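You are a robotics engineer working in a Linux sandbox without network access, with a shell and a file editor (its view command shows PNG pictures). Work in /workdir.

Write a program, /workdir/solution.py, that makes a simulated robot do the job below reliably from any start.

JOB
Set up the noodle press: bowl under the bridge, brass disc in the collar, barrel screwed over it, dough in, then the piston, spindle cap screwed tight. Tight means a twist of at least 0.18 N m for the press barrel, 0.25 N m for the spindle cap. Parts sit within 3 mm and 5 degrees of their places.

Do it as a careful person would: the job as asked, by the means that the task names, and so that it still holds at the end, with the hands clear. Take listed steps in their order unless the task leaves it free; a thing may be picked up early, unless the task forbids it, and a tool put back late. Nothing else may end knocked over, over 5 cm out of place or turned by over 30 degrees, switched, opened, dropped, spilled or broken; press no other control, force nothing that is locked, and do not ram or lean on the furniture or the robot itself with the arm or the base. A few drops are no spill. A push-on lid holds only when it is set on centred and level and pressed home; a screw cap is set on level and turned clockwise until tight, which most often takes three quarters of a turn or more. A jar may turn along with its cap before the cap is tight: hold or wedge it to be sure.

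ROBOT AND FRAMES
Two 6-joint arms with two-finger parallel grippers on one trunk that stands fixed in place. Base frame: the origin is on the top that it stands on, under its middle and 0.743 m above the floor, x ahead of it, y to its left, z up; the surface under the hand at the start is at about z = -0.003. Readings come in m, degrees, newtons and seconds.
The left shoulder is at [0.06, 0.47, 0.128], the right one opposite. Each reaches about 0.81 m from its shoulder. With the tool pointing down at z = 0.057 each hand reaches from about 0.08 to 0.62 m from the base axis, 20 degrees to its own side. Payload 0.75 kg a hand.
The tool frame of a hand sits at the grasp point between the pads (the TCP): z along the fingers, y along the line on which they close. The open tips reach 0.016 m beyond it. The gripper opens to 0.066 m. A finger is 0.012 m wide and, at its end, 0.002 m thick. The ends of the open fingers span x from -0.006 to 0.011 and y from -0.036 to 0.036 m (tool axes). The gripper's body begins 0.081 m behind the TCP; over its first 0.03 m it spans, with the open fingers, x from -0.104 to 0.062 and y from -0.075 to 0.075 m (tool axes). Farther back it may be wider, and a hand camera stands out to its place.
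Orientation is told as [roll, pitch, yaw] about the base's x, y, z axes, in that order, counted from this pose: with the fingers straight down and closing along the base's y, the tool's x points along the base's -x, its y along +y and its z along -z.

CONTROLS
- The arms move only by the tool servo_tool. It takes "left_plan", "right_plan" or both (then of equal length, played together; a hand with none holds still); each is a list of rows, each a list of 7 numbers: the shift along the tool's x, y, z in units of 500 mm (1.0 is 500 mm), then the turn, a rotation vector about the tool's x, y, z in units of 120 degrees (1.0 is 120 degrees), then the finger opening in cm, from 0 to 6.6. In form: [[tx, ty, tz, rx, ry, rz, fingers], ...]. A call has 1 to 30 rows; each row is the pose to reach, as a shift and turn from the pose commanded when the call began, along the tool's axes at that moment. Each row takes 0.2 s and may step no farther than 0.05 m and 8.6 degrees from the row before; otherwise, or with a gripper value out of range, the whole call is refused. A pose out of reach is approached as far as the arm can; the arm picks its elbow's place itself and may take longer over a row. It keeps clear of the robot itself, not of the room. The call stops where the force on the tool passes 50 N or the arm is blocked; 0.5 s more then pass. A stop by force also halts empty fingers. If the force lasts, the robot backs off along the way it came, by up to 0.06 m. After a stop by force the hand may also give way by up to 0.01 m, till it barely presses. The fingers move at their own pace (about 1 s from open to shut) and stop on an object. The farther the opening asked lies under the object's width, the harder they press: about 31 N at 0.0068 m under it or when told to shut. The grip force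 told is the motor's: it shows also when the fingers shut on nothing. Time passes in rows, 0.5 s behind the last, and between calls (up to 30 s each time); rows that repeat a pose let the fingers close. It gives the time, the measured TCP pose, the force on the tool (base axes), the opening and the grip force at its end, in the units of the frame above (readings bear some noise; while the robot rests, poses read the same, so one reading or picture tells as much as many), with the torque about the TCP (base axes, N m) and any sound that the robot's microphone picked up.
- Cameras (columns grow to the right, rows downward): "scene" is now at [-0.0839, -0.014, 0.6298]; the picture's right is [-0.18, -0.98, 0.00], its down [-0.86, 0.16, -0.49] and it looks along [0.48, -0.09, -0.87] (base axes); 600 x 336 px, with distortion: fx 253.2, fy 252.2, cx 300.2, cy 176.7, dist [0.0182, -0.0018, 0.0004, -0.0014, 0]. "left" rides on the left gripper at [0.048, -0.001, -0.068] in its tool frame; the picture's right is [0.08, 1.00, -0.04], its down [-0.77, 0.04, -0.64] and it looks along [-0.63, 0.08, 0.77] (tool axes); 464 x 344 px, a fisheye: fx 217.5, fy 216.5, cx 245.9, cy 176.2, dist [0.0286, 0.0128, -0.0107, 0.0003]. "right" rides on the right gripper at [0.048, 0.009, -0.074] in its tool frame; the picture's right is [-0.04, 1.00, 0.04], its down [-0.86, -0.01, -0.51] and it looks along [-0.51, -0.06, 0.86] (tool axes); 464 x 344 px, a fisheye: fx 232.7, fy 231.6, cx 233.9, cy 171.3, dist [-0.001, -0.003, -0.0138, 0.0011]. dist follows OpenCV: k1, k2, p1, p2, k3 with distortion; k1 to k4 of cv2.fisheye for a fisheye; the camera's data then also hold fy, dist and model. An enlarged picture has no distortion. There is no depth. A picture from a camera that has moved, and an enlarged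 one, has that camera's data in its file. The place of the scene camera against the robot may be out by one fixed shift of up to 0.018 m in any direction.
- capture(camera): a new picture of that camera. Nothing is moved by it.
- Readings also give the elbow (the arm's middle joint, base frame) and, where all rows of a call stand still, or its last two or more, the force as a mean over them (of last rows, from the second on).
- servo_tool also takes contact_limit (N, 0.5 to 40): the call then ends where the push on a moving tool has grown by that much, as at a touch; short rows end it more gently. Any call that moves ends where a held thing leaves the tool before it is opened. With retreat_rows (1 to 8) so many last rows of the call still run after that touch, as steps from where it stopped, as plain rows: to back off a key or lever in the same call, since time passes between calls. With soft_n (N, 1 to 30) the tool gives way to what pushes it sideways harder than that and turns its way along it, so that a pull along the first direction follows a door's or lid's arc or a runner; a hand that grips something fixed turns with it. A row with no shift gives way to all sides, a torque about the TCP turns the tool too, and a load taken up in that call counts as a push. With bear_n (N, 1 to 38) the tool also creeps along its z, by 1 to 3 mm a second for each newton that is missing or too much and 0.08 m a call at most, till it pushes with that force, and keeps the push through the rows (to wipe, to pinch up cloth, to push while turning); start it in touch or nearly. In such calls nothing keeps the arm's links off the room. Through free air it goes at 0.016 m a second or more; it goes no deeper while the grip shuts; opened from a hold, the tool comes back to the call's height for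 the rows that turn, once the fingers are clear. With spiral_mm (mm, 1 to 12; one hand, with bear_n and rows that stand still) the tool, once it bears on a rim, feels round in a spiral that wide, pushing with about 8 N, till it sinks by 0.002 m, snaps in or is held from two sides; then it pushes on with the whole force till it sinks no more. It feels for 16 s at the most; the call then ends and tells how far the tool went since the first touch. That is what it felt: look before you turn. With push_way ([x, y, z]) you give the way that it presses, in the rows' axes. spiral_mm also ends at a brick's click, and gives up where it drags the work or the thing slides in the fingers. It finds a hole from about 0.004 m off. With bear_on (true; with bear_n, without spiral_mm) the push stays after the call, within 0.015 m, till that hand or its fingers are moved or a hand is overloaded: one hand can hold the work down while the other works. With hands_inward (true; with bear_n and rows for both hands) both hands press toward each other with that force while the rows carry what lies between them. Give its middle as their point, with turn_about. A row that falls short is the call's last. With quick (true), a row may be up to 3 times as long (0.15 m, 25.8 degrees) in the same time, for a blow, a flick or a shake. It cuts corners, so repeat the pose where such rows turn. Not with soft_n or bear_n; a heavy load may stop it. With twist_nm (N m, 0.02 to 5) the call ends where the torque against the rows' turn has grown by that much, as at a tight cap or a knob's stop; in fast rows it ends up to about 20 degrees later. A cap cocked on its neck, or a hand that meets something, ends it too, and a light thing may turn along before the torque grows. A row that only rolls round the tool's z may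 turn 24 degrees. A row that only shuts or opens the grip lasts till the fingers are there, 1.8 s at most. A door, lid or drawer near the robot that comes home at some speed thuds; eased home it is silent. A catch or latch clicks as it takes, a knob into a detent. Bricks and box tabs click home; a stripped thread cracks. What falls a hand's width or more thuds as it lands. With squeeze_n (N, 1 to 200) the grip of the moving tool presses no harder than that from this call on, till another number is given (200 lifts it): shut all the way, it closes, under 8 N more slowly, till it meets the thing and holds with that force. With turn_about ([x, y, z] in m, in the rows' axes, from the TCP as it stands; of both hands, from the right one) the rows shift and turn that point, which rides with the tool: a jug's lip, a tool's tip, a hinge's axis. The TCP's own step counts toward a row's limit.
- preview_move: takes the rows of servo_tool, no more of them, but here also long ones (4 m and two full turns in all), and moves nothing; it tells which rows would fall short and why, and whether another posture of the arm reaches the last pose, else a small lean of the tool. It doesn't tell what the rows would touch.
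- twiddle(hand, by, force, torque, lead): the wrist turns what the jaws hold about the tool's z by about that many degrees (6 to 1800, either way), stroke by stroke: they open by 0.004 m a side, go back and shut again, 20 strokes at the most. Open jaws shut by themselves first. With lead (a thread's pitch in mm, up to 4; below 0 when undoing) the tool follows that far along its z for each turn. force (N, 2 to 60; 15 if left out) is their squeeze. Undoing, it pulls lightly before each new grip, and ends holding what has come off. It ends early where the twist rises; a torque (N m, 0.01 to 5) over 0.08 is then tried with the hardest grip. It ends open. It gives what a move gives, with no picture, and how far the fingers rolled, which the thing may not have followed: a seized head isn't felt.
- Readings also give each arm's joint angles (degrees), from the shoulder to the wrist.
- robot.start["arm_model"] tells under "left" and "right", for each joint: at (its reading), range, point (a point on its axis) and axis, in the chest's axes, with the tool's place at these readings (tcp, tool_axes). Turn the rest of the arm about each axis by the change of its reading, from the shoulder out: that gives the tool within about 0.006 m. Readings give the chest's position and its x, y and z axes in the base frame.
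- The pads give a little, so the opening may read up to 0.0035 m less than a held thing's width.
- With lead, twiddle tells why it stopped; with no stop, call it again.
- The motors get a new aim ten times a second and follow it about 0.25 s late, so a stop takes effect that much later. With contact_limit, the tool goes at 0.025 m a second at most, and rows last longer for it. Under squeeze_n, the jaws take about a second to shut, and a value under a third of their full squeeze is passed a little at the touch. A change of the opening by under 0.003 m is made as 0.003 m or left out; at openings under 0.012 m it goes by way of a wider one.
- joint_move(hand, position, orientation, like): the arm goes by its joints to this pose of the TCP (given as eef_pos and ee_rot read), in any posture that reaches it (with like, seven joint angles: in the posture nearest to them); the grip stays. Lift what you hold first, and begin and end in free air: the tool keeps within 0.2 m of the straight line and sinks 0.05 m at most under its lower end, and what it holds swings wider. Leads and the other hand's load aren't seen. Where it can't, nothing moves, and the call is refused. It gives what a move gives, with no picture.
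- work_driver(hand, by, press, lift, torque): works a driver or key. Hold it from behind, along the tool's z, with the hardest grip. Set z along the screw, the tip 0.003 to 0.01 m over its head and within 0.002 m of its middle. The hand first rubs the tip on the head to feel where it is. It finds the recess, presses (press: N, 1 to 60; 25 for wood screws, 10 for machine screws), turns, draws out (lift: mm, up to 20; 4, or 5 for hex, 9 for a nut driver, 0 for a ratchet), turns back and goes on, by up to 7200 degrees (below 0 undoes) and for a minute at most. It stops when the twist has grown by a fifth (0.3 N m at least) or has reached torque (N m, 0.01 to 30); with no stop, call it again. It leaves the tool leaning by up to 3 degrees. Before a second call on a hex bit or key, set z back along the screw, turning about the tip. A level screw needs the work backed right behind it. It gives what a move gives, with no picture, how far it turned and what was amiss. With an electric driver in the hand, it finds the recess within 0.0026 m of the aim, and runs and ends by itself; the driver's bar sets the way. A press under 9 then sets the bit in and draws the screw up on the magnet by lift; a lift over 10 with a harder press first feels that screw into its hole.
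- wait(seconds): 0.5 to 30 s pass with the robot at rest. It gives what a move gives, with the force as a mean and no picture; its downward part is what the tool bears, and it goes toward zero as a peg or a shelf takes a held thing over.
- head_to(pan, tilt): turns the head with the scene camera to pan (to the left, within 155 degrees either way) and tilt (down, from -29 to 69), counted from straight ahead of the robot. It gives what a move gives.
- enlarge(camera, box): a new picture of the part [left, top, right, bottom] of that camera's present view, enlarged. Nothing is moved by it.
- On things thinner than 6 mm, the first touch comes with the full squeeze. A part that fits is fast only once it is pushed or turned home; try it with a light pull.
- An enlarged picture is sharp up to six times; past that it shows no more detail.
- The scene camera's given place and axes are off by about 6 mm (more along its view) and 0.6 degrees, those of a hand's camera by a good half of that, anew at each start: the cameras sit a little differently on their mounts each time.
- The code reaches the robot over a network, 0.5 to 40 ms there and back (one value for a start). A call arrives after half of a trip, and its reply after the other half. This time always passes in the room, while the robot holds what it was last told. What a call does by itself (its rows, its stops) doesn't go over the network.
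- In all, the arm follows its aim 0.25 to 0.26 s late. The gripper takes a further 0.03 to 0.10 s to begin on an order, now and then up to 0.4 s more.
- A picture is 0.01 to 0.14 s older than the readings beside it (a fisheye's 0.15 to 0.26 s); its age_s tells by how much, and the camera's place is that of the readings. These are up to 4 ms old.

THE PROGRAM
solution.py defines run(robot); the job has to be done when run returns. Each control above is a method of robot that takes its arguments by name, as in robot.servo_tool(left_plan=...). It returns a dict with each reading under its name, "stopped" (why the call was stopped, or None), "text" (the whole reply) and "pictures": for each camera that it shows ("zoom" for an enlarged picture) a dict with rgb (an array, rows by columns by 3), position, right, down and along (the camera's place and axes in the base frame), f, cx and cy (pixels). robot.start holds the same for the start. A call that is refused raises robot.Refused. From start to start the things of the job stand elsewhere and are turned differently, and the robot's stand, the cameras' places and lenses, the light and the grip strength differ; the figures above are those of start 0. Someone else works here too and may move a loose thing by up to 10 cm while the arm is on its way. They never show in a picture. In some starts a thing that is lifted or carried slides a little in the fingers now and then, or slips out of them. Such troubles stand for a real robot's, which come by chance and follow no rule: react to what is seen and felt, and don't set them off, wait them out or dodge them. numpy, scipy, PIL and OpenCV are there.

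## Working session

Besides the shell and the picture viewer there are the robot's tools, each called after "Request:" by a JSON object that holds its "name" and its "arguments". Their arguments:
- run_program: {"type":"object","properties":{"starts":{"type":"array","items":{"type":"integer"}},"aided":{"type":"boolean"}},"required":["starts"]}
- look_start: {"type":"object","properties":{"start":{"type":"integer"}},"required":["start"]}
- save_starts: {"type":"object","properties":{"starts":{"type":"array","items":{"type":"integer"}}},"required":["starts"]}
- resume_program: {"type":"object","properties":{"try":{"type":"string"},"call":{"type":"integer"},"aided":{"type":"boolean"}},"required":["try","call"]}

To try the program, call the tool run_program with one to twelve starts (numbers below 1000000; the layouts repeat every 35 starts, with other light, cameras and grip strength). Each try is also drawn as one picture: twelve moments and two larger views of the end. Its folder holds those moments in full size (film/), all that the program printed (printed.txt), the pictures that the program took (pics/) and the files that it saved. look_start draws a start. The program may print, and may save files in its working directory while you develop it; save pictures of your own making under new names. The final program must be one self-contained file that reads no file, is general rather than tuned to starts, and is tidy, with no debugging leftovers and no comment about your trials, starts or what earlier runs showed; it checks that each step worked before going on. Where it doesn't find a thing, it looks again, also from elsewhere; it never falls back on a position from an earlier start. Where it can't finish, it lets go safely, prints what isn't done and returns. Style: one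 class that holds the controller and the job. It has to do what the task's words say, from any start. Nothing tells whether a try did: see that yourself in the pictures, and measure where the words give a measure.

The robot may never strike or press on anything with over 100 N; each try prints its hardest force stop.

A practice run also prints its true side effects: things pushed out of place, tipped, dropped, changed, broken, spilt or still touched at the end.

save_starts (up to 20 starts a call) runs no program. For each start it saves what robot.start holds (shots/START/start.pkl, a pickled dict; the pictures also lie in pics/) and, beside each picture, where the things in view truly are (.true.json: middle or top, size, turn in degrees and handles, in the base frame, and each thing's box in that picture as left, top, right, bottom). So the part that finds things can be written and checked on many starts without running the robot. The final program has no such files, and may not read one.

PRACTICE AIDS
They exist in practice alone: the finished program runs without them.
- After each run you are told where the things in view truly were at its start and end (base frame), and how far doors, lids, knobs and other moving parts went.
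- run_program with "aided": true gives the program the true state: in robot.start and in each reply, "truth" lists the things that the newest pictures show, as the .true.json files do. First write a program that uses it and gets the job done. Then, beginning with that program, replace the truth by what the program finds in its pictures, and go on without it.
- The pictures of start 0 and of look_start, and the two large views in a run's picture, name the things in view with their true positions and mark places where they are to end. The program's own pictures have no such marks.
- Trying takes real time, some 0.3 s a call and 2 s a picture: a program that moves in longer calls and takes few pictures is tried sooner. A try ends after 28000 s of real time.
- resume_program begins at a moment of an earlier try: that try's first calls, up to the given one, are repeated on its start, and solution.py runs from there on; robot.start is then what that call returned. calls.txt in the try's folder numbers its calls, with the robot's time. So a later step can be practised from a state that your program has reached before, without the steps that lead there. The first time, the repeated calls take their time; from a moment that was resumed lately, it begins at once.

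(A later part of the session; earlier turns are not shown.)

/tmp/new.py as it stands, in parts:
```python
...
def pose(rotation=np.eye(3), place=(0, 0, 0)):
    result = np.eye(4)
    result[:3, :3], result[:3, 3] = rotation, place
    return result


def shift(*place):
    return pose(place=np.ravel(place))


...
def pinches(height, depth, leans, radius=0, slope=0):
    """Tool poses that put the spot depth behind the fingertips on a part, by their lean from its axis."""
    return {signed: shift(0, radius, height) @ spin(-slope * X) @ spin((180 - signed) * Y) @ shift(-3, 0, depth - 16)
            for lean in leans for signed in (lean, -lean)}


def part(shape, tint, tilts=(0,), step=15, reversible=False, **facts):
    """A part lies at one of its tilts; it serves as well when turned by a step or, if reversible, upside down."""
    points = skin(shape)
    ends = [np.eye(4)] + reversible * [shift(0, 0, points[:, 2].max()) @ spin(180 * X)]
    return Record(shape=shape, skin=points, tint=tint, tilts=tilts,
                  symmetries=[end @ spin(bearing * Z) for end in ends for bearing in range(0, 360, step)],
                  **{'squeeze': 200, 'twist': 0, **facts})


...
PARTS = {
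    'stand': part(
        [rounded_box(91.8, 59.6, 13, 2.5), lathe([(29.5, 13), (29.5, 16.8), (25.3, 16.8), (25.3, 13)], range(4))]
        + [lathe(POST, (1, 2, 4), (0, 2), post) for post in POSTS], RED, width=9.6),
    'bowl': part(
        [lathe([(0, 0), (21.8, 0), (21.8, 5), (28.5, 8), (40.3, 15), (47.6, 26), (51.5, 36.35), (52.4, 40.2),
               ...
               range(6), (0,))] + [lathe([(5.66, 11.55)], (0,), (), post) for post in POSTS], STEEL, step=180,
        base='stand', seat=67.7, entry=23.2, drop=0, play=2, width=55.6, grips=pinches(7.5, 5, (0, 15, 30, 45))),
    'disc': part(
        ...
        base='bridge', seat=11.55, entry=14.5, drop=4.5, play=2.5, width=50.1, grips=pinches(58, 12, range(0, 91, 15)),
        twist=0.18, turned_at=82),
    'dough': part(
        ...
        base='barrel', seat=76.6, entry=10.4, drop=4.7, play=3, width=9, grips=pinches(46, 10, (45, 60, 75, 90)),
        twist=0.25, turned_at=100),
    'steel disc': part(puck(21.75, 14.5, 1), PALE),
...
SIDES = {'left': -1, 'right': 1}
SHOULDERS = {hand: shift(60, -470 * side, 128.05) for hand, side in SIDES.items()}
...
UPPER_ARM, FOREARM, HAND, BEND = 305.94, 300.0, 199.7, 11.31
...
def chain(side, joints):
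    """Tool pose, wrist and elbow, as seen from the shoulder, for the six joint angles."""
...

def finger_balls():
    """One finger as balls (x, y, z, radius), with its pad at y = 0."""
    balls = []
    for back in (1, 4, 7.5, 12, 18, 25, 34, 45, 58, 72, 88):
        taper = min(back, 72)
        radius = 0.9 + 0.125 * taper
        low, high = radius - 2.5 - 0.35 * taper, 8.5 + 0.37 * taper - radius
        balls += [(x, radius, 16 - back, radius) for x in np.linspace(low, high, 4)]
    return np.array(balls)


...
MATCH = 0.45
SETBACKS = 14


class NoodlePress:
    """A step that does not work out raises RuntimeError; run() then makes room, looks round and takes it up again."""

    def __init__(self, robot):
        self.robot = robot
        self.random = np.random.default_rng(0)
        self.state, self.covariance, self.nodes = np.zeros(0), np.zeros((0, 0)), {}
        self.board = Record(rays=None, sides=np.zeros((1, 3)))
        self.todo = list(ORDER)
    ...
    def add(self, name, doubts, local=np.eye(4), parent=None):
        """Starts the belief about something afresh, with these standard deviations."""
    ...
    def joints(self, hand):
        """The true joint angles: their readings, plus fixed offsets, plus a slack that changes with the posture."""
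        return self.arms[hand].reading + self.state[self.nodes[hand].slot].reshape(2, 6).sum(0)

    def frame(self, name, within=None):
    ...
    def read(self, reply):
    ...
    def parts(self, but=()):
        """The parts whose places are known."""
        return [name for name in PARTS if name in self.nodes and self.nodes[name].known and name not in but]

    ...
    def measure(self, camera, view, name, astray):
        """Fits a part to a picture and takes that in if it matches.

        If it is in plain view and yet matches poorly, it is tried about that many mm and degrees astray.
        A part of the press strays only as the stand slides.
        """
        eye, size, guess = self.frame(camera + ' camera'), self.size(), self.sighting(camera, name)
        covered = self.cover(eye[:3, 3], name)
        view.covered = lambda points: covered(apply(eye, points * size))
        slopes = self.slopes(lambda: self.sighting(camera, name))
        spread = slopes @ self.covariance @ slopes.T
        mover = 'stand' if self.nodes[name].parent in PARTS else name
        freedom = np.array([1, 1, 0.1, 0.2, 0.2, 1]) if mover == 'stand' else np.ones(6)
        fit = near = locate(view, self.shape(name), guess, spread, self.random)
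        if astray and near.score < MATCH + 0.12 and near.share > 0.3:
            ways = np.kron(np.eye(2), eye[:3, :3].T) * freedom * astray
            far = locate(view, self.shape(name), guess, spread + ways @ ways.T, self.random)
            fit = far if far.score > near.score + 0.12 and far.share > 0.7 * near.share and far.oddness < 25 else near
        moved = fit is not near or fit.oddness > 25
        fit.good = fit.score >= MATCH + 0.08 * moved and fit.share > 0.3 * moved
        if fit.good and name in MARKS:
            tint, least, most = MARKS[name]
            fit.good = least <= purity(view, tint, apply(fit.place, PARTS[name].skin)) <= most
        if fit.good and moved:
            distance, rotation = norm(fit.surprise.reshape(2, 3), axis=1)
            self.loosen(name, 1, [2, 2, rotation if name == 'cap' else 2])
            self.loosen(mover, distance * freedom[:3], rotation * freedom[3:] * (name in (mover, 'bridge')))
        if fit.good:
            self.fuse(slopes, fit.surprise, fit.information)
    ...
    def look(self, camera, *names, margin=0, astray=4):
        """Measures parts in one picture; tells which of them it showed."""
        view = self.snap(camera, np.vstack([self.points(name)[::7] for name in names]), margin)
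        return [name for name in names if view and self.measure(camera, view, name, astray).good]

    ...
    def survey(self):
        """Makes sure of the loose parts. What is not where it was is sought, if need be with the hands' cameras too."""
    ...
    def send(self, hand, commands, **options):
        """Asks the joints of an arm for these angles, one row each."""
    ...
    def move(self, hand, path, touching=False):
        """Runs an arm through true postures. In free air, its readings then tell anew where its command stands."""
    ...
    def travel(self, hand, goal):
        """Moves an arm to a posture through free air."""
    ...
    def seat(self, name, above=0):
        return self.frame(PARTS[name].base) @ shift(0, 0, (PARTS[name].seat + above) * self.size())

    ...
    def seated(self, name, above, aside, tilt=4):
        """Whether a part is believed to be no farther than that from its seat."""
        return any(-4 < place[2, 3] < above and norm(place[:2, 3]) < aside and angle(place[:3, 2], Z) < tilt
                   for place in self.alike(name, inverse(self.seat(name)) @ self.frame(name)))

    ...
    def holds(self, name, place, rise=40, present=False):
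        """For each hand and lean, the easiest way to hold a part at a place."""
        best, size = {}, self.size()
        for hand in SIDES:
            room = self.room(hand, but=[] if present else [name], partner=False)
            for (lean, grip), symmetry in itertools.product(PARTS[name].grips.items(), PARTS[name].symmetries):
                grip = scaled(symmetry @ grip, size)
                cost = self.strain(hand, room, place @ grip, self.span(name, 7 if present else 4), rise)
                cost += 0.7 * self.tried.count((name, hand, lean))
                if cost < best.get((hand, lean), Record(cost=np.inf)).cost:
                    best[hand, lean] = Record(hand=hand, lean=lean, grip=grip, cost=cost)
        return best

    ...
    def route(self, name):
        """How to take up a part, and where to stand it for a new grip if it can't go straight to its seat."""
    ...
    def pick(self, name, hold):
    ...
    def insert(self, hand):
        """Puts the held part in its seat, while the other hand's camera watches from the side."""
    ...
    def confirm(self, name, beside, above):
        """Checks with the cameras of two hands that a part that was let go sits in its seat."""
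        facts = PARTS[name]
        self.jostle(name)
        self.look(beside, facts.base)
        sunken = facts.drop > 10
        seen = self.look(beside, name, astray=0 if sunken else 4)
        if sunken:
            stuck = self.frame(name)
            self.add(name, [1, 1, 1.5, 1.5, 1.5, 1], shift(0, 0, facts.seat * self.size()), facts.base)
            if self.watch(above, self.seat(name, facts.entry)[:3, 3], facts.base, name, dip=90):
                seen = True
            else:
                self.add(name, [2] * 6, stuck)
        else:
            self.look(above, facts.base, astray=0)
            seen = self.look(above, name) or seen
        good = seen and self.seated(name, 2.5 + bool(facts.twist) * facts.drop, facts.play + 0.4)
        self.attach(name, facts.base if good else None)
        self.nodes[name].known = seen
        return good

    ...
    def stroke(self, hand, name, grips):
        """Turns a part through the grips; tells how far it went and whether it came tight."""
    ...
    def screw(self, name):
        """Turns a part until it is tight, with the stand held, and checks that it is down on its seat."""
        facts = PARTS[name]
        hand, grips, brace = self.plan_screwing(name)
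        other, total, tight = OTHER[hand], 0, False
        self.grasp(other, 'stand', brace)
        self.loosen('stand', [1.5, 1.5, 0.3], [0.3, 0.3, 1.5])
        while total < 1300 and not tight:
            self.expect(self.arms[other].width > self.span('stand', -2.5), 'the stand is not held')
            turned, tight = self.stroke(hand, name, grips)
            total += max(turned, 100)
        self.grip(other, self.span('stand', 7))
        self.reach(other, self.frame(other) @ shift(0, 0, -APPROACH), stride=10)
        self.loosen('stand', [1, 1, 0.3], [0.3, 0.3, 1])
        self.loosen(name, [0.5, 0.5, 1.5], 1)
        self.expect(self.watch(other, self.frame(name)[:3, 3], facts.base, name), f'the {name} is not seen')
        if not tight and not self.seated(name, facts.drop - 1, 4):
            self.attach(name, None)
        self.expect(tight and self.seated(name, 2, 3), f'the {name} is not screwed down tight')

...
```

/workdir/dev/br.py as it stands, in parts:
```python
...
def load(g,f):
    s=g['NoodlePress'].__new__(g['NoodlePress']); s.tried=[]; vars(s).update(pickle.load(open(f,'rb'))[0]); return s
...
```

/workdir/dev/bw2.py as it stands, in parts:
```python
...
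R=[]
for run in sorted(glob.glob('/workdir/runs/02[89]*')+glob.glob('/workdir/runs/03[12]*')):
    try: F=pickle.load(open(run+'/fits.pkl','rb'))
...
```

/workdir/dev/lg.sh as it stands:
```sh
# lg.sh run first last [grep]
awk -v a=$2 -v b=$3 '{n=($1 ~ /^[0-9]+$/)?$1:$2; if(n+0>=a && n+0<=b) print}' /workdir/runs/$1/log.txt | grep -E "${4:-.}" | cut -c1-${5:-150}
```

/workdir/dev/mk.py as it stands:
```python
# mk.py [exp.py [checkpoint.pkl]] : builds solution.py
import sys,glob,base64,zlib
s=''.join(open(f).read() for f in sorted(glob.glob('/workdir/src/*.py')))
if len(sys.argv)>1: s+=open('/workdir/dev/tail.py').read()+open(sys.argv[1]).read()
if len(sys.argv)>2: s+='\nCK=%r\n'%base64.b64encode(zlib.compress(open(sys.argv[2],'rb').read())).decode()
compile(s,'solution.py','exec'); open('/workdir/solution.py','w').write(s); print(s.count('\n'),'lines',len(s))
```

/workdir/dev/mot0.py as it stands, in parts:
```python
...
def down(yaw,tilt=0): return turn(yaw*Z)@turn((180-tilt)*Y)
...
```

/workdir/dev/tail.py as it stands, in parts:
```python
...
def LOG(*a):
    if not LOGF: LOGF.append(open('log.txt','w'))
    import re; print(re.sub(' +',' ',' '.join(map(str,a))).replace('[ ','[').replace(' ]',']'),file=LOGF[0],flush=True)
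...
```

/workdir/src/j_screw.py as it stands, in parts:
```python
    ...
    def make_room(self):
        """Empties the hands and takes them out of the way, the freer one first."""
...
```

```bash
cd /workdir; cmp solution.py dev/final_a.py; sh dev/lg.sh 037_start146 121 136 "move|grip|look (left|right)" 150; echo; sh dev/lg.sh 037_start146 159 163 "move|grip|look (left|right)" 150; python3 - <<'EOF'
import pickle,numpy as np
np.set_printoptions(suppress=True,precision=1,linewidth=200)
for m in pickle.load(open('/workdir/runs/037_start146/moves.pkl','rb')):
    if m['call'] in (128,130,160,162,190,192,219,221): print(m['call'],m['q0'],'want',m['want'],'got',m['q'],m['n'])
EOF
```

```text
 121 move left n23 t198.0 [62. -522. -181.] miss [0.1 1.9 -7.5 1. 0.1 -0.3] F [-2. 4. 0.] w 66.1
 122 look left bridge sc 0.72 sh 0.92 odd 3 [-0.4 0.4 2.9 0.6 0.2 0.1] err [-7.6 5.7 0.1] tilt 0.2/0
 123 move left n2 t199.5 [3. -17. -13.] miss [2.5 2.1 -0.6 0.4 0. -0.2] F [-7. 10. 0.] w 66.1
 124 look left bridge sc 0.71 sh 0.86 odd 0 [-0.5 -0.5 0. 0.2 -0. 0.] err [-7.8 5.7 -0.1] tilt 0.1/0
 125 move left n7 t202.1 [-2. -7. -9.] miss [-0.7 -0.2 -0.5 -0. 0.1 0.5] F [-8. 11. -0.] w 66.1
 126 move left n6 t204.1 [3. -10. -19.] miss [0.2 -0.2 -0. -0.1 -0.2 -0.1] F [-7. 10. 0.] w 66.1
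 127 grip left 0.0 -> 57.1 32.6
 128 move left n5 t207.2 [-1. -0. 40.] miss [-0.2 0.8 -6.1 0.8 0.2 -0.3] F [-2. 4. -6.] w 57.1
 129 look left bridge sc 0.69 sh 0.91 odd 0 [-0. -0.1 -0.1 0. -0.3 -0.4] err [-8.1 5.8 -0.1] tilt 0.9/1
 130 move left n14 t208.8 [-165. 309. 110.] miss [148.8 -290.8 -144.9 1.2 4.8 -68.6] F [-8. 12. -3.] w 57.1
== 130 t208.8 SETBACK stopped in row 3 (left hand): the force on the tool passed its limit at 66 N (the readings insert carry travel move send expect
 131 grip left 0.0 -> 57.1 32.9
 132 move left n4 t211.5 [-0. -0. 30.] miss [-0.3 0.5 -10.9 0.6 0.4 -0.1] F [-0. 1. -7.] w 57.1
 133 move left n2 t213.1 [16. -19. 21.] miss [2.2 -2.8 11.6 -1.3 -0.6 0.5] F [-2. 2. 2.] w 13.9
== 133 t213.1 SETBACK stopped in row 3 (left hand): the held thing left the tool unload put_back travel move send expect
 134 grip left 0.0 -> 0.0 23.4
 135 grip left 64.6 -> 64.1 0.1
 136 move left n5 t217.9 [-6. 23. 38.] miss [-0.5 0.9 -6.2 0.4 0.5 -0.1] F [10. -14. -1.] w 64.1

 159 grip left 0.0 -> 57.1 33.0
 160 move left n6 t252.1 [-1. -0. 55.] miss [-1.8 1.6 -17.9 1.5 0.7 -0.2] F [2. -5. -8.] w 57.1
 161 look left bridge sc 0.78 sh 0.86 odd 2 [-0.1 -2.1 -0.1 0.2 -0. -0.2] err [-8.1 5.7 0.1] tilt 1.9/2
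 162 move left n21 t253.8 [-150. 301. 112.] miss [144.9 -277. -145. 7.4 -1.2 99.2] F [-7. 9. -3.] w 57.1
== 162 t253.8 SETBACK stopped in row 4 (left hand): the force on the tool passed its limit at 50 N (the readings insert carry travel move send expect
 163 grip left 0.0 -> 57.1 33.5
128 [ 55.8  57.3  40.6  14.3  52.7 -29.8] want [ 55.9  55.9  35.7  13.5  58.9 -28.3] got [ 55.9  56.7  34.9  13.2  59.7 -28.4] 5
130 [ 55.9  56.7  34.9  13.2  59.7 -28.4] want [ 71.9 -12.3 118.8 -29.5  64.7  76.1] got [ 57.   55.4  42.    9.8  59.6 -20.9] 14
160 [ 56.1  56.4  42.8  12.7  51.2 153.2] want [ 56.1  54.5  36.   11.7  59.8 155. ] got [ 56.2  55.8  36.2  11.4  59.9 155. ] 6
162 [ 56.2  55.8  36.2  11.4  59.9 155. ] want [42.6  9.8 92.8 21.5 98.3 35.1] got [ 55.   56.   40.5  12.6  62.5 144.7] 21
190 [ 56.2  59.5  36.3  12.2  54.5 -24.7] want [ 56.2  58.6  30.4  11.5  61.1 -23.4] got [ 56.2  58.9  30.6  11.6  61.4 -23.4] 5
192 [ 56.2  58.9  30.6  11.6  61.4 -23.4] want [ 71.8 -12.4 119.  -29.5  64.4  76.5] got [ 57.4  57.9  36.9   7.9  61.8 -16.4] 15
219 [ 56.2  57.1  41.2  12.   52.1 154.4] want [ 56.2  55.5  35.7  11.2  59.1 155.8] got [ 56.4  56.6  35.8  11.2  59.4 155.6] 5
221 [ 56.4  56.6  35.8  11.2  59.4 155.6] want [42.7  9.5 92.8 21.4 98.2 35.3] got [ 55.4  56.4  40.4  12.3  61.6 147.9] 20
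```

```bash
cd /workdir && for r in "244 248" "273 276" "659 663" "681 684"; do sh dev/lg.sh 037_start146 $r "move|grip|look (left|right)" 130; echo; done; cat > dev/e22.py <<'EOF'
def main(s):
    s.survey()
    s.arms['left'].opening=66
    a=np.array([56,45,34,13,60,-28.]); b=np.array([72,-24,118,-29,65,76.])
    for n in (60,40,28,20,14):
        s.travel('left',a+(b-a)*0.4); s.move('left',np.linspace(s.joints('left'),a,25)[1:])
        out=[]
        for k in (0,):
            try: s.move('left',np.linspace(a,b,n+1)[1:n//3+2]); out.append('ok')
            except RuntimeError as e: out.append(str(e)[:80])
        LOG('=R',n,round(84/n,1),out,'tip height',round((s.frame('left')@shift(0,0,16))[2,3]))
    s.make_room()
EOF
python3 dev/mk.py dev/e22.py runs/037_start146/ck_106_bridge.pkl
```

```text
 244 move right n7 t355.9 [-1. -1. -11.] miss [-0.3 2. -1.2 0.1 -0.1 0.5] F [-0. -0. 3.] w 66.1
 245 move right n7 t358.0 [0. -2. 1.] miss [0.4 0.8 2. 0.1 0.2 -0.] F [0. 1. 3.] w 66.1
 246 move right n7 t360.2 [1. -6. -23.] miss [0.1 0.7 0.2 0.1 0.1 -0.2] F [2. 1. 2.] w 66.1
 247 grip right 0.0 -> 57.1 33.1
 248 move right n6 t364.0 [0. -0. 55.] miss [-0.6 -1.7 -4.2 -0.5 0.2 -0.3] F [2. 2. 0.] w 0.0
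== 248 t364.0 SETBACK stopped in row 7 (right hand): the held thing left the tool pick reach move send expect

 273 move right n7 t393.9 [1. 0. 1.] miss [1. -0.4 1.1 -0.2 -0.1 -0.1] F [2. 1. 2.] w 64.4
 274 move right n6 t395.8 [-2. 6. -22.] miss [-0.8 0.7 0.2 -0.3 0.1 0.2] F [2. 2. 2.] w 64.4
 275 grip right 0.0 -> 57.1 33.0
 276 move right n6 t399.8 [0. -0. 55.] miss [-2.2 -1. -1.5 0. 0.4 0.1] F [4. 2. 1.] w 0.0
== 276 t399.8 SETBACK stopped in row 7 (right hand): the held thing left the tool pick reach move send expect

 659 move left n6 t933.3 [-2. -17. -15.] miss [-0.6 -0.7 -1.6 0.2 0.5 -0.4] F [0. 0. 2.] w 23.2
 660 grip left 0.0 -> 8.4 33.5
 661 move left n6 t936.8 [-1. -1. 56.] miss [0. 0.5 -0.1 0.1 -0.3 0.3] F [2. -0. -5.] w 8.4
 662 look left cap sc 0.86 sh 0.41 odd 0 [1.2 -0.2 0.5 0.3 -0.1 -1.2] err [-11.7 6. -1.6] tilt 109.8/109
 663 move left n27 t939.6 [-217. -134. 188.] miss [182.5 99.5 -99.3 -67.2 67.8 44.8] F [2. -0. 0.] w 0.0
== 663 t939.6 SETBACK stopped in row 6 (left hand): the held thing left the tool insert carry travel move send expect

 681 move left n7 t967.5 [-3. -7. -6.] miss [-0.3 0.2 -1.5 -0.1 0.2 0.2] F [1. 2. 3.] w 22.9
 682 move left n6 t969.4 [-5. -16. -13.] miss [0.8 0.2 0.7 0. 0. -0.3] F [1. 1. 3.] w 22.9
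 683 grip left 0.0 -> 8.4 32.9
 684 move left n6 t972.9 [-1. -0. 56.] miss [-1.3 -0.9 -13.7 0. 0.1 0.1] F [-3. -0. -0.] w 0.0
== 684 t972.9 SETBACK stopped in row 5 (left hand): the held thing left the tool pick reach move send expect

1599 lines 194665
```

Request:
{"name": "resume_program", "arguments": {"try": "037_start146", "call": 106, "aided": true}}

```text
start 146: the program ran to its end; ended at 246 s after 30 calls; force stops 0; side effects: none; picture: runs/038_start146/film.png
truly, at the start (base frame, m): noodle press stand middle [0.254, 0.194, 0.051], turned -2.0 degrees; blue-rimmed bowl middle [0.253, -0.062, 0.027], turned -152.0 degrees; press bridge middle [0.421, -0.187, 0.014], turned 105.0 degrees; brass noodle disc middle [0.18, -0.164, 0.013], turned 119.0 degrees; rice dough roll middle [0.419, 0.154, 0.027], turned -145.0 degrees; green piston middle [0.498, 0.233, 0.017], turned 128.0 degrees; press barrel middle [0.275, 0.375, 0.023], turned -104.0 degrees; spindle cap middle [0.453, 0.331, 0.021], turned -175.0 degrees; slotted steel disc middle [0.437, 0.054, 0.013], turned 88.0 degrees
truly, at the end (base frame, m): noodle press stand middle [0.254, 0.194, 0.051], turned -2.0 degrees; blue-rimmed bowl middle [0.255, 0.193, 0.04], turned -150.0 degrees; press bridge middle [0.41, -0.117, 0.014], turned 104.0 degrees; brass noodle disc middle [0.18, -0.164, 0.013], turned 119.0 degrees; rice dough roll middle [0.419, 0.154, 0.027], turned -145.0 degrees; green piston middle [0.498, 0.233, 0.017], turned 128.0 degrees; press barrel middle [0.275, 0.375, 0.023], turned -104.0 degrees; spindle cap middle [0.453, 0.331, 0.021], turned -175.0 degrees; red gift box left lid wing middle [0.346, 0.735, -0.003], turned to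 0.0 degrees (shut 90.0, open 0.0); red gift box left back ear middle [0.419, 0.764, -0.003], turned to 0.0 degrees (shut 90.0, open 0.0); red gift box left inner wall middle [0.523, 0.731, -0.003], turned to -0.0 degrees (shut 90.0, open 0.0); red gift box tuck flap middle [0.238, 0.784, -0.003], turned to -0.0 degrees (shut 90.0, open 0.0); red gift box left wall top middle [0.508, 0.759, -0.003], turned to -0.0 degrees (shut 90.0, open 0.0)
truly, parts that move: red gift box left lid wing turns from 90 (shut) to 0 (open) degrees: 0 at the start, 0 to 0 on the way, 0 at the end; red gift box left back ear turns from 90 (shut) to 0 (open) degrees: 0 at the start, 0 to 0 on the way, 0 at the end; red gift box left inner wall turns from 90 (shut) to 0 (open) degrees: -0 at the start, -0 to -0 on the way, -0 at the end; red gift box tuck flap turns from 90 (shut) to 0 (open) degrees: -0 at the start, -0 to -0 on the way, -0 at the end; red gift box left wall top turns from 90 (shut) to 0 (open) degrees: -0 at the start, -0 to -0 on the way, -0 at the end
```

```bash
cd /workdir && cp dev/final_a.py solution.py; grep "=R" runs/038_start146/log.txt
```

```text
=R 60 1.4 ['ok'] tip height 234
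=R 40 2.1 ['ok'] tip height 235
=R 28 3.0 ['ok'] tip height 236
=R 20 4.2 ['ok'] tip height 233
=R 14 6.0 ['ok'] tip height 236
```

```bash
cd /workdir && cat > dev/sag.py <<'EOF'
import glob,pickle
exec(open('/tmp/new.py').read())
np.set_printoptions(suppress=True,precision=1,linewidth=200)
R={}
for run in sorted(glob.glob('/workdir/runs/02[4-9]*')+glob.glob('/workdir/runs/03[0-27]*')):
    try: M=pickle.load(open(run+'/moves.pkl','rb'))
    except Exception: continue
    for p,m in zip(M,M[1:]):
        if m['load'] and not p['load'] and p['h']==m['h'] and m['n']<8:
            t,w,e=chain(SIDES[m['h']],m['q0'])
            R.setdefault(m['load'],[]).append((norm(w[:2]),norm(t[:2,3]),norm(e[:2]),m['want'][1]-m['q0'][1],m['q'][1]-m['want'][1],int(run.split('start')[1])))
for k,v in R.items():
    v=np.array(v); near=v[(v[:,0]<420)&(v[:,3]<-2)]
    print(k,len(v),'lag per m',np.median(near[:,4]/near[:,1]*1000).round(2),'wrist pct',np.percentile(v[:,0],[50,75,90]).round())
    print('   ',' | '.join(f'{a:.0f} {b:.0f} {d:.1f} lag{e:.1f} s{s:.0f}' for a,b,c,d,e,s in v[np.argsort(-v[:,0])][:9]))
EOF
python3 dev/sag.py
```

```text
bowl 70 lag per m -1.57 wrist pct [262. 306. 471.]
    540 592 -2.1 lag0.4 s57 | 539 591 -1.8 lag0.1 s22 | 527 599 -2.2 lag0.1 s6 | 475 526 -2.8 lag0.5 s6 | 475 526 -2.8 lag0.6 s6 | 473 525 -3.6 lag0.6 s146 | 473 525 -3.6 lag0.3 s41 | 470 498 -2.6 lag0.3 s18 | 392 411 -4.3 lag0.1 s149
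bridge 84 lag per m 0.32 wrist pct [447. 499. 538.]
    600 741 -0.7 lag-0.2 s6 | 587 688 -0.9 lag0.3 s146 | 582 582 0.2 lag1.1 s15 | 582 682 -1.4 lag0.8 s146 | 581 681 -1.6 lag1.1 s146 | 579 679 -1.9 lag1.4 s146 | 543 510 -2.3 lag0.9 s23 | 541 584 -2.2 lag0.3 s15 | 538 582 -2.9 lag0.9 s50
disc 73 lag per m -0.23 wrist pct [498. 541. 552.]
    583 632 0.2 lag1.2 s15 | 574 636 -1.4 lag0.3 s39 | 571 625 -1.3 lag0.0 s70 | 556 564 -1.6 lag0.1 s29 | 554 559 -2.1 lag0.7 s47 | 554 608 -1.9 lag0.3 s21 | 553 557 -2.3 lag0.7 s152 | 552 605 -1.9 lag0.8 s8 | 551 604 -1.9 lag1.1 s8
barrel 80 lag per m -0.09 wrist pct [418. 492. 530.]
    580 661 -2.5 lag1.0 s10 | 573 548 -3.4 lag-0.3 s70 | 553 683 -3.1 lag1.1 s29 | 552 651 -3.1 lag0.9 s17 | 549 487 -2.6 lag0.4 s10 | 539 499 -3.4 lag0.2 s70 | 535 556 -2.3 lag0.7 s2 | 534 554 -3.0 lag0.4 s142 | 530 531 -2.2 lag1.1 s3
dough 67 lag per m -0.46 wrist pct [421. 547. 562.]
    575 671 -1.1 lag0.8 s142 | 574 672 -1.3 lag1.3 s2 | 574 670 -1.2 lag0.4 s37 | 566 621 -1.2 lag0.4 s34 | 566 627 -0.8 lag0.2 s24 | 564 619 -1.1 lag0.6 s30 | 563 619 -1.3 lag1.1 s65 | 561 604 -1.1 lag0.2 s1 | 559 605 -1.1 lag0.9 s71
piston 66 lag per m -0.27 wrist pct [449. 497. 544.]
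    579 631 -0.9 lag0.5 s159 | 576 629 -1.2 lag1.5 s19 | 570 619 -1.2 lag0.8 s25 | 566 613 -1.5 lag0.2 s32 | 553 614 -1.6 lag0.6 s5 | 548 646 -3.0 lag0.3 s147 | 547 646 -2.4 lag0.5 s7 | 540 535 -1.8 lag0.1 s10 | 533 631 -3.4 lag0.4 s142
cap 76 lag per m -0.48 wrist pct [344. 409. 452.]
    561 692 -2.9 lag0.8 s20 | 554 530 -2.7 lag0.4 s5 | 543 584 -3.4 lag0.8 s7 | 534 430 -5.1 lag0.5 s27 | 481 381 -3.3 lag0.2 s13 | 476 380 -4.4 lag0.2 s48 | 467 343 -5.3 lag0.1 s28 | 453 532 -0.1 lag0.9 s9 | 450 425 -5.2 lag0.5 s146
```

```bash
cd /workdir && cat > dev/e22.py <<'EOF'
def main(s):
    s.survey(); c,h,_=s.route('bridge'); s.pick('bridge',h); hand=h.hand; A=s.arms[hand]
    a=s.joints(hand); b=a+np.array([16,-69,84,-43,5,104.])
    def go(tag,path):
        q=A.reading; want=path[-1]-s.joints(hand)
        try: s.move(hand,path); r='ok'
        except RuntimeError as e: r=str(e)[:80]
        LOG('=R',tag,r,'q',q[1:3].round(1),'want',want[1:3].round(1),'got',(A.reading-q)[1:3].round(1),'z',round((s.frame(hand)@shift(0,0,16))[2,3]),'F',s.robot.last[hand+'_contact_force'],'t',s.robot.t)
    S=np.eye(6)[1]
    for d,n in ((3,6),(3,1),(6,2)): go(f'shoulder {d} in {n}',np.linspace(s.joints(hand),s.joints(hand)-d*S,n+1)[1:])
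    for k in range(2): s.send(hand,[A.command]*5); LOG('=R rest',A.reading[1:3].round(1))
    for n in (56,28,14):
        go('back',np.linspace(s.joints(hand),a-8*S,20)[1:])
        go(f'carry {n}',np.linspace(a,b,n+1)[1:3*n//14+1]-8*S)
EOF
python3 dev/mk.py dev/e22.py runs/037_start146/ck_106_bridge.pkl
```

```text
1601 lines 195014
```

Request:
{"name": "resume_program", "arguments": {"try": "037_start146", "call": 106}}

```text
start 146: the program ran to its end; ended at 217 s after 31 calls; force stops 3, the hardest at 50 N; side effects: np bridge is still touched; picture: runs/039_start146/film.png
truly, at the start (base frame, m): noodle press stand middle [0.254, 0.194, 0.051], turned -2.0 degrees; blue-rimmed bowl middle [0.253, -0.062, 0.027], turned -152.0 degrees; press bridge middle [0.421, -0.187, 0.014], turned 105.0 degrees; brass noodle disc middle [0.18, -0.164, 0.013], turned 119.0 degrees; rice dough roll middle [0.419, 0.154, 0.027], turned -145.0 degrees; green piston middle [0.498, 0.233, 0.017], turned 128.0 degrees; press barrel middle [0.275, 0.375, 0.023], turned -104.0 degrees; spindle cap middle [0.453, 0.331, 0.021], turned -175.0 degrees; slotted steel disc middle [0.437, 0.054, 0.013], turned 88.0 degrees
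truly, at the end (base frame, m): noodle press stand middle [0.254, 0.194, 0.051], turned -2.0 degrees; blue-rimmed bowl middle [0.255, 0.193, 0.04], turned -150.0 degrees; press bridge middle [0.403, -0.107, 0.019], turned 104.0 degrees; brass noodle disc middle [0.18, -0.164, 0.013], turned 119.0 degrees; rice dough roll middle [0.419, 0.154, 0.027], turned -145.0 degrees; green piston middle [0.498, 0.233, 0.017], turned 128.0 degrees; press barrel middle [0.275, 0.375, 0.023], turned -104.0 degrees; spindle cap middle [0.453, 0.331, 0.021], turned -175.0 degrees; blue board middle [0.34, -0.026, 0.0], turned 88.0 degrees; slotted steel disc middle [0.437, 0.054, 0.013], turned 88.0 degrees
truly, parts that move: red gift box left lid wing turns from 90 (shut) to 0 (open) degrees: 0 at the start, 0 to 0 on the way, 0 at the end; red gift box left back ear turns from 90 (shut) to 0 (open) degrees: 0 at the start, 0 to 0 on the way, 0 at the end; red gift box left inner wall turns from 90 (shut) to 0 (open) degrees: -0 at the start, -0 to -0 on the way, -0 at the end; red gift box tuck flap turns from 90 (shut) to 0 (open) degrees: -0 at the start, -0 to -0 on the way, -0 at the end; red gift box left wall top turns from 90 (shut) to 0 (open) degrees: -0 at the start, -0 to -0 on the way, -0 at the end
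line 1540, in send
    super().send(hand,*a,**k); TW.append(round(100*s.arms[hand].twist))
    ~~~~~~~~~~~~^^^^^^^^^^^^^
  File "solution.py", line 944, in send
    reply = self.robot.servo_tool(**{hand + '_plan': rows + rows[-1:]}, **options)
  File "solution.py", line 1504, in f
    try: r=getattr(s._r,k)(**kw)
           ~~~~~~~~~~~~~~~^^^^^^
           ~~~~~~~~~~~~^^
Refused: row 1 steps farther than a row can; nothing moved
```

```bash
cd /workdir && cp dev/final_a.py solution.py; grep "=R" runs/039_start146/log.txt
```

```text
=R shoulder 3 in 6 ok q [56.6 35.3] want [-3. 0.] got [0.1 -1.] z 46 F [22.1, -30.6, -10.8] t 208.7
=R shoulder 3 in 1 stopped in row 2 (left hand): the force on the tool passed its limit at 50 N (th q [56.7 34.3] want [-3. 0.] got [-0. 0.9] z 41 F [-2.1, 4.4, -3.4] t 209.6
=R shoulder 6 in 2 stopped in row 3 (left hand): the force on the tool passed its limit at 50 N (th q [56.7 35.2] want [-6. 0.] got [0. 0.4] z 38 F [-1.0, 0.6, -2.0] t 211.1
=R rest [56.9 37.5]
=R rest [56.9 37.5]
=R back stopped in row 11 (left hand): the force on the tool passed its limit at 50 N (t q [56.9 37.5] want [-8.3 -2.2] got [-0.3 1.9] z 17 F [3.6, -5.6, -2.0] t 217.3
```

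```bash
cd /workdir && cat > dev/sag.py <<'EOF'
import glob,pickle
exec(open('/tmp/new.py').read())
R={}; W={}
for run in sorted(glob.glob('/workdir/runs/02[0-9]*')+glob.glob('/workdir/runs/03[0-27]*')+glob.glob('/workdir/runs/04*')):
    try: M=pickle.load(open(run+'/moves.pkl','rb'))
    except Exception: continue
    for m in M:
        d=m['want'][1]-m['q0'][1]
        if d<-2.2 and not m['touching']:
            t,w,e=chain(SIDES[m['h']],m['q0'])
            R.setdefault(m['load'],[]).append((norm(t[:2,3]),norm(w[:2]),(m['q'][1]-m['q0'][1])/d,int(run.split('start')[1])))
        if not m['touching']: W.setdefault(m['load'],[]).append(m['F'][2])
for k,v in R.items():
    v=np.array(v); seen=set(); out=[]
    for a,b,c,s in v[np.argsort(-v[:,0]-v[:,1])]:
        if (s,c>.4) not in seen and len(out)<10: seen.add((s,c>.4)); out.append(f'{a:.0f}/{b:.0f} {c:.2f} s{s:.0f}')
    print(k,'Fz',np.median(W[k]).round(1),' | '.join(out))
EOF
python3 dev/sag.py
```

```text
None Fz 1.5 741/601 0.86 s6 | 711/572 0.98 s41 | 709/565 0.97 s146 | 704/565 0.98 s155 | 703/565 0.92 s15 | 705/562 -1.10 s6 | 702/564 0.98 s50 | 666/581 0.96 s10 | 686/547 1.07 s159 | 685/546 1.12 s19
bowl Fz 0.9 590/541 1.03 s57 | 590/541 1.02 s6 | 588/538 1.02 s22 | 555/534 1.01 s1 | 525/473 0.84 s146 | 525/473 0.90 s41 | 485/509 0.85 s51 | 498/470 0.90 s18 | 411/392 0.98 s149 | 346/326 0.96 s23
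bridge Fz -0.9 738/600 0.03 s6 | 686/588 0.01 s146 | 584/585 1.00 s15 | 580/540 1.04 s50 | 532/538 1.05 s155 | 526/529 0.86 s157 | 510/543 0.62 s23 | 526/525 0.76 s44 | 526/524 0.56 s9 | 526/524 0.75 s149
disc Fz 0.4 632/585 0.99 s15 | 633/574 1.01 s39 | 646/550 0.92 s19 | 644/550 0.83 s159 | 622/571 1.03 s70 | 645/541 0.64 s6 | 644/541 0.67 s41 | 644/539 0.73 s146 | 631/531 0.84 s50 | 628/533 1.03 s155
barrel Fz -0.4 778/581 0.03 s15 | 661/580 0.61 s10 | 658/581 0.05 s10 | 683/553 0.64 s29 | 651/552 0.71 s17 | 548/573 1.08 s70 | 618/493 1.13 s15 | 556/535 0.72 s2 | 553/534 1.05 s142 | 552/532 1.06 s37
dough Fz 1.8 672/577 1.03 s2 | 670/577 1.02 s142 | 668/575 1.02 s37 | 654/553 0.85 s50 | 652/555 1.03 s155 | 651/554 1.02 s15 | 656/548 1.02 s39 | 641/554 1.04 s31 | 625/566 1.02 s24 | 620/567 1.03 s34
piston Fz 1.8 630/580 1.02 s159 | 628/579 1.02 s19 | 646/548 0.89 s147 | 646/547 0.80 s7 | 618/572 1.02 s25 | 612/567 1.03 s32 | 612/555 1.03 s5 | 631/535 1.02 s2 | 631/533 0.89 s142 | 635/529 0.94 s11
cap Fz 0.0 692/561 0.73 s20 | 584/543 0.77 s7 | 530/554 0.84 s5 | 531/458 0.69 s9 | 562/406 1.07 s35 | 548/417 0.93 s19 | 430/534 0.90 s27 | 528/403 0.97 s159 | 489/417 1.03 s50 | 496/400 0.94 s39
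```

```bash
cd /workdir && for r in 140 147; do n=$(grep "disc does not sit" runs/037_start$r/log.txt | awk '{print $2}'); sh dev/lg.sh 037_start$r $((n-10)) $((n+0)) "move|grip|disc|SETB" 150; sh dev/lg.sh 037_start$r $((n+1)) $((n+75)) "route|SETB|seated disc|seek|grip" 130; echo; done
```

```text
 175 look right disc sc 0.75 sh 0.75 odd 1 [-0. -0.3 -0.2 0.1 0. -0.] err [-0.7 1.5 -0.1] tilt 0.7/1
 176 move left n7 t286.3 [-1. -1. -4.] miss [0.1 -0.6 4.6 -0.6 -0. -0.1] F [0. -1. 2.] w 40.6
 177 move left n7 t288.4 [-0. 1. -5.] miss [-0.3 -0.1 0.9 -0. -0. 0.1] F [1. -1. 2.] w 40.6
 178 move left n5 t290.1 [0. 0. -12.] miss [-0.4 0. 3.6 -0.2 -0.3 0.] F [-0. -1. 6.] w 40.6
 179 look right disc sc 0.70 sh 0.77 odd 2 [0.5 1.3 -1.8 -0.6 0.5 -0.5] err [-0.8 1.9 0.4] tilt 0.8/1
= 179 seated disc True [0.3 0. 3.6] 0.9
 180 grip left 49.8 -> 49.5 0.0
 181 move left n5 t294.3 [-10. 6. 43.] miss [-0.3 0.9 -4.3 0.4 0.1 -0.] F [0. -2. -5.] w 49.6
 183 look right disc sc 0.72 sh 0.77 odd 4 [0.2 1.7 2.9 -0.1 -0.2 0.2] err [-0.3 1.7 0.6] tilt 0.6/0
 185 look left disc sc 0.69 sh 1.00 odd 3 [0.2 1.1 -6.9 -1.1 3.2 1.] err [0.7 1.6 7.3] tilt 1.1/0
= 185 seated disc False [1.4 -0.9 7.3] 1.8
== 185 t294.3 SETBACK the disc does not sit right insert expect
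 203 grip right 0.0 -> 47.6 32.9
== 203 t322.2 SETBACK the disc is not in the hand pick expect
 204 grip right 0.0 -> 47.6 32.8
 205 grip right 53.6 -> 53.6 0.1
= 222 seated disc True [0.3 0.5 0.4] 0.1
 238 grip left 0.0 -> 47.8 33.0
 253 grip left 56.1 -> 55.8 0.1

 182 move left n7 t280.8 [1. -0. 1.] miss [0.4 -1.2 3.7 -0.1 -0.1 0.2] F [2. -14. -0.] w 40.7
 183 move left n7 t282.9 [0. 1. -2.] miss [0.7 2.4 -3.1 0.3 0.1 0.1] F [1. -1. -4.] w 40.7
 184 move left n7 t285.0 [-0. -1. 1.] miss [0.8 -1.2 0.8 -0.3 -0.2 0.1] F [2. -11. -1.] w 40.7
 185 move left n5 t286.7 [-1. 1. -11.] miss [0.2 -0.8 4.4 -0.4 0.1 0.1] F [4. -15. 1.] w 40.7
 186 look right disc sc 0.73 sh 0.71 odd 0 [-0.4 0.6 -0.4 0. -0.1 -0.1] err [-2.5 -2.5 -0.1] tilt 0.2/0
= 186 seated disc True [0.8 -0.4 4.3] 0.4
 187 grip left 50.3 -> 50.8 0.1
 188 move left n5 t290.3 [-8. 12. 42.] miss [-1.7 -0.3 0.8 -0.1 0. -0.1] F [-0. -1. -4.] w 50.8
 190 look right disc sc 0.81 sh 0.69 odd 6 [-3. -2. 3. -0.1 0. -0.1] err [-1.7 -4.2 0.3] tilt 0.4/0
 192 look left disc sc 0.70 sh 1.00 odd 66 [-0.5 1.7 -7.3 0.7 0.1 -0.3] err [-1.2 -4.1 7.3] tilt 0.5/0
= 192 seated disc False [1.1 -0.1 8.] 0.3
== 192 t290.3 SETBACK the disc does not sit right insert expect
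= 209 seek scene [('steel disc', [392.0, 19.0, 6.0], 1)]
 217 grip right 0.0 -> 40.7 33.0
= 232 seated disc True [-0.5 -0.1 0.3] 0.7
 233 grip right 50.3 -> 50.6 0.2
= 238 seated disc True [-0.2 -0.2 0.2] 0.2
 254 grip left 0.0 -> 48.1 33.3
```

```bash
cd /workdir && cp /tmp/new.py /tmp/old.py && python3 - <<'EOF'
import sys; sys.path.insert(0,'/workdir/dev'); from ed import *
sub('g',"""        A part of the press strays only as the stand slides.
""","""        A part of the press strays only as the stand slides. With None, a fit far from the belief is not trusted.
""")
sub('g',"and fit.share > 0.3 * moved\n","and fit.share > 0.3 * moved and not (moved and astray is None)\n")
sub('i','''sits in its seat."""
        facts = PARTS[name]
''','''sits in its seat."""
        def sits():
            return seen and self.seated(name, 2.5 + bool(facts.twist) * facts.drop, facts.play + 0.4)
        facts = PARTS[name]
''')
sub('i',"""            seen = self.look(above, name) or seen
        good = seen and self.seated(name, 2.5 + bool(facts.twist) * facts.drop, facts.play + 0.4)
""","""            seen = self.look(above, name, astray=None if sits() else 4) or seen
        good = sits()
""")
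sub('c',"{'squeeze': 200, 'twist': 0, **facts}","{'squeeze': 200, 'twist': 0, 'weight': 1, **facts}")
sub('c',"width=55.6, grips=pinches(7.5, 5, (0, 15, 30, 45))),","width=55.6, grips=pinches(7.5, 5, (0, 15, 30, 45)),\n        weight=2.5),")
sub('c',"twist=0.18, turned_at=82)","weight=2, twist=0.18, turned_at=82)")
sub('c',"twist=0.25, turned_at=100)","weight=1.5, twist=0.25, turned_at=100)")
sub('e','''def finger_balls():''','''def burden(hand, tool, weight):
    """The share of its strength that a shoulder needs to lift the arm and a weight, in newtons, at a tool pose."""
    wrist, tip = (norm((tool @ shift(0, 0, -back) - SHOULDERS[hand])[:2, 3]) for back in (HAND, 0))
    return (13.5 * wrist + (4 + weight) * tip) / 11700


def finger_balls():''')
sub('i',"""                cost += 0.7 * self.tried.count((name, hand, lean))
""","""                cost += 10 * burden(hand, place @ grip, PARTS[name].weight) ** 50
                cost += sum(0.3 + 0.5 * (tried[2] == lean) for tried in self.tried if tried[:2] == (name, hand))
""")
sub('j','''"""Turns a part until it is tight, with the stand held, and checks that it is down on its seat."""''','''"""With the stand held, turns a part until a new stroke finds it tight at once, and checks that it is down."""''')
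sub('j',"""            turned, tight = self.stroke(hand, name, grips)
            total += max(turned, 100)
""","""            turned, stopped = self.stroke(hand, name, grips)
            total, tight = total + max(turned, 100), stopped and turned < 65
""")
sub('j',"total < 1300","total < 1500")
sub('f',"SETBACKS = 14","SETBACKS = 20")
EOF
python3 dev/mk.py && cp solution.py /tmp/new.py && cp dev/final_a.py solution.py && awk 'length>120' /tmp/new.py; cat > dev/br.py <<'EOF'
import glob,pickle,sys,time,numpy as np
from multiprocessing import Pool
V=[]
for m in ('/tmp/old.py','/tmp/new.py'):
    g={}; exec(open(m).read(),g); V.append(g)
def load(g,f):
    s=g['NoodlePress'].__new__(g['NoodlePress']); vars(s).update(pickle.load(open(f,'rb'))[0]); s.tried=[]; return s
def one(run):
    out=[]
    for f in sorted(glob.glob(run+'/ck_*.pkl'),key=lambda f:int(f.split('_')[-2]))[2:]:
        name=f.split('_')[-1][:-4]; r=[]
        for g in V:
            s=load(g,f)
            if name not in s.parts() or s.nodes[name].parent or (r and r[0][-1]<.935): break
            c,h,spot=s.route(name)
            r.append(('inf',0) if h is None else (round(float(c),1),h.hand[0],h.lean,spot is not None,round(float(V[1]['burden'](h.hand,s.frame(name)@h.grip,V[1]['PARTS'][name].weight)),3)))
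        if len(r)>1: out.append(f'{name} {r[0]}->{r[1]}'.replace("'",'').replace(',',''))
    if out: print(run[-11:],*out[:3],sep=' | ',flush=True)
runs={int(r.split('start')[1])%35:r for r in sorted(glob.glob('/workdir/runs/02[89]*')+glob.glob('/workdir/runs/03[127]*')) if glob.glob(r+'/ck*')}
with Pool(2) as p: p.map(one,list(runs.values()),1)
EOF
timeout 570 python3 dev/br.py 2>&1 | cut -c1-250
```

```text
1495 lines 79477
37_start146 | bridge (3.2 l 30 False 1.043)->(4.6 r 0 True 0.851) | bridge (3.4 l -30 False 1.038)->(4.5 r 0 True 0.852)
029_start10 | barrel (3.1 r -45 False 1.007)->(4.9 l 75 False 0.866) | barrel (2.9 r -45 False 0.986)->(4.2 l 60 False 0.88)
37_start142 | dough (2.6 r 30 False 0.955)->(3.1 l 45 False 0.797)
029_start39 | disc (3.6 r 30 False 0.936)->(4.0 r 30 False 0.936)
37_start155 | bridge (2.0 r 15 False 0.943)->(2.6 r 15 False 0.943)
```

```bash
cd /workdir && python3 dev/mk.py dev/full.py
```

```text
1596 lines 86942
```

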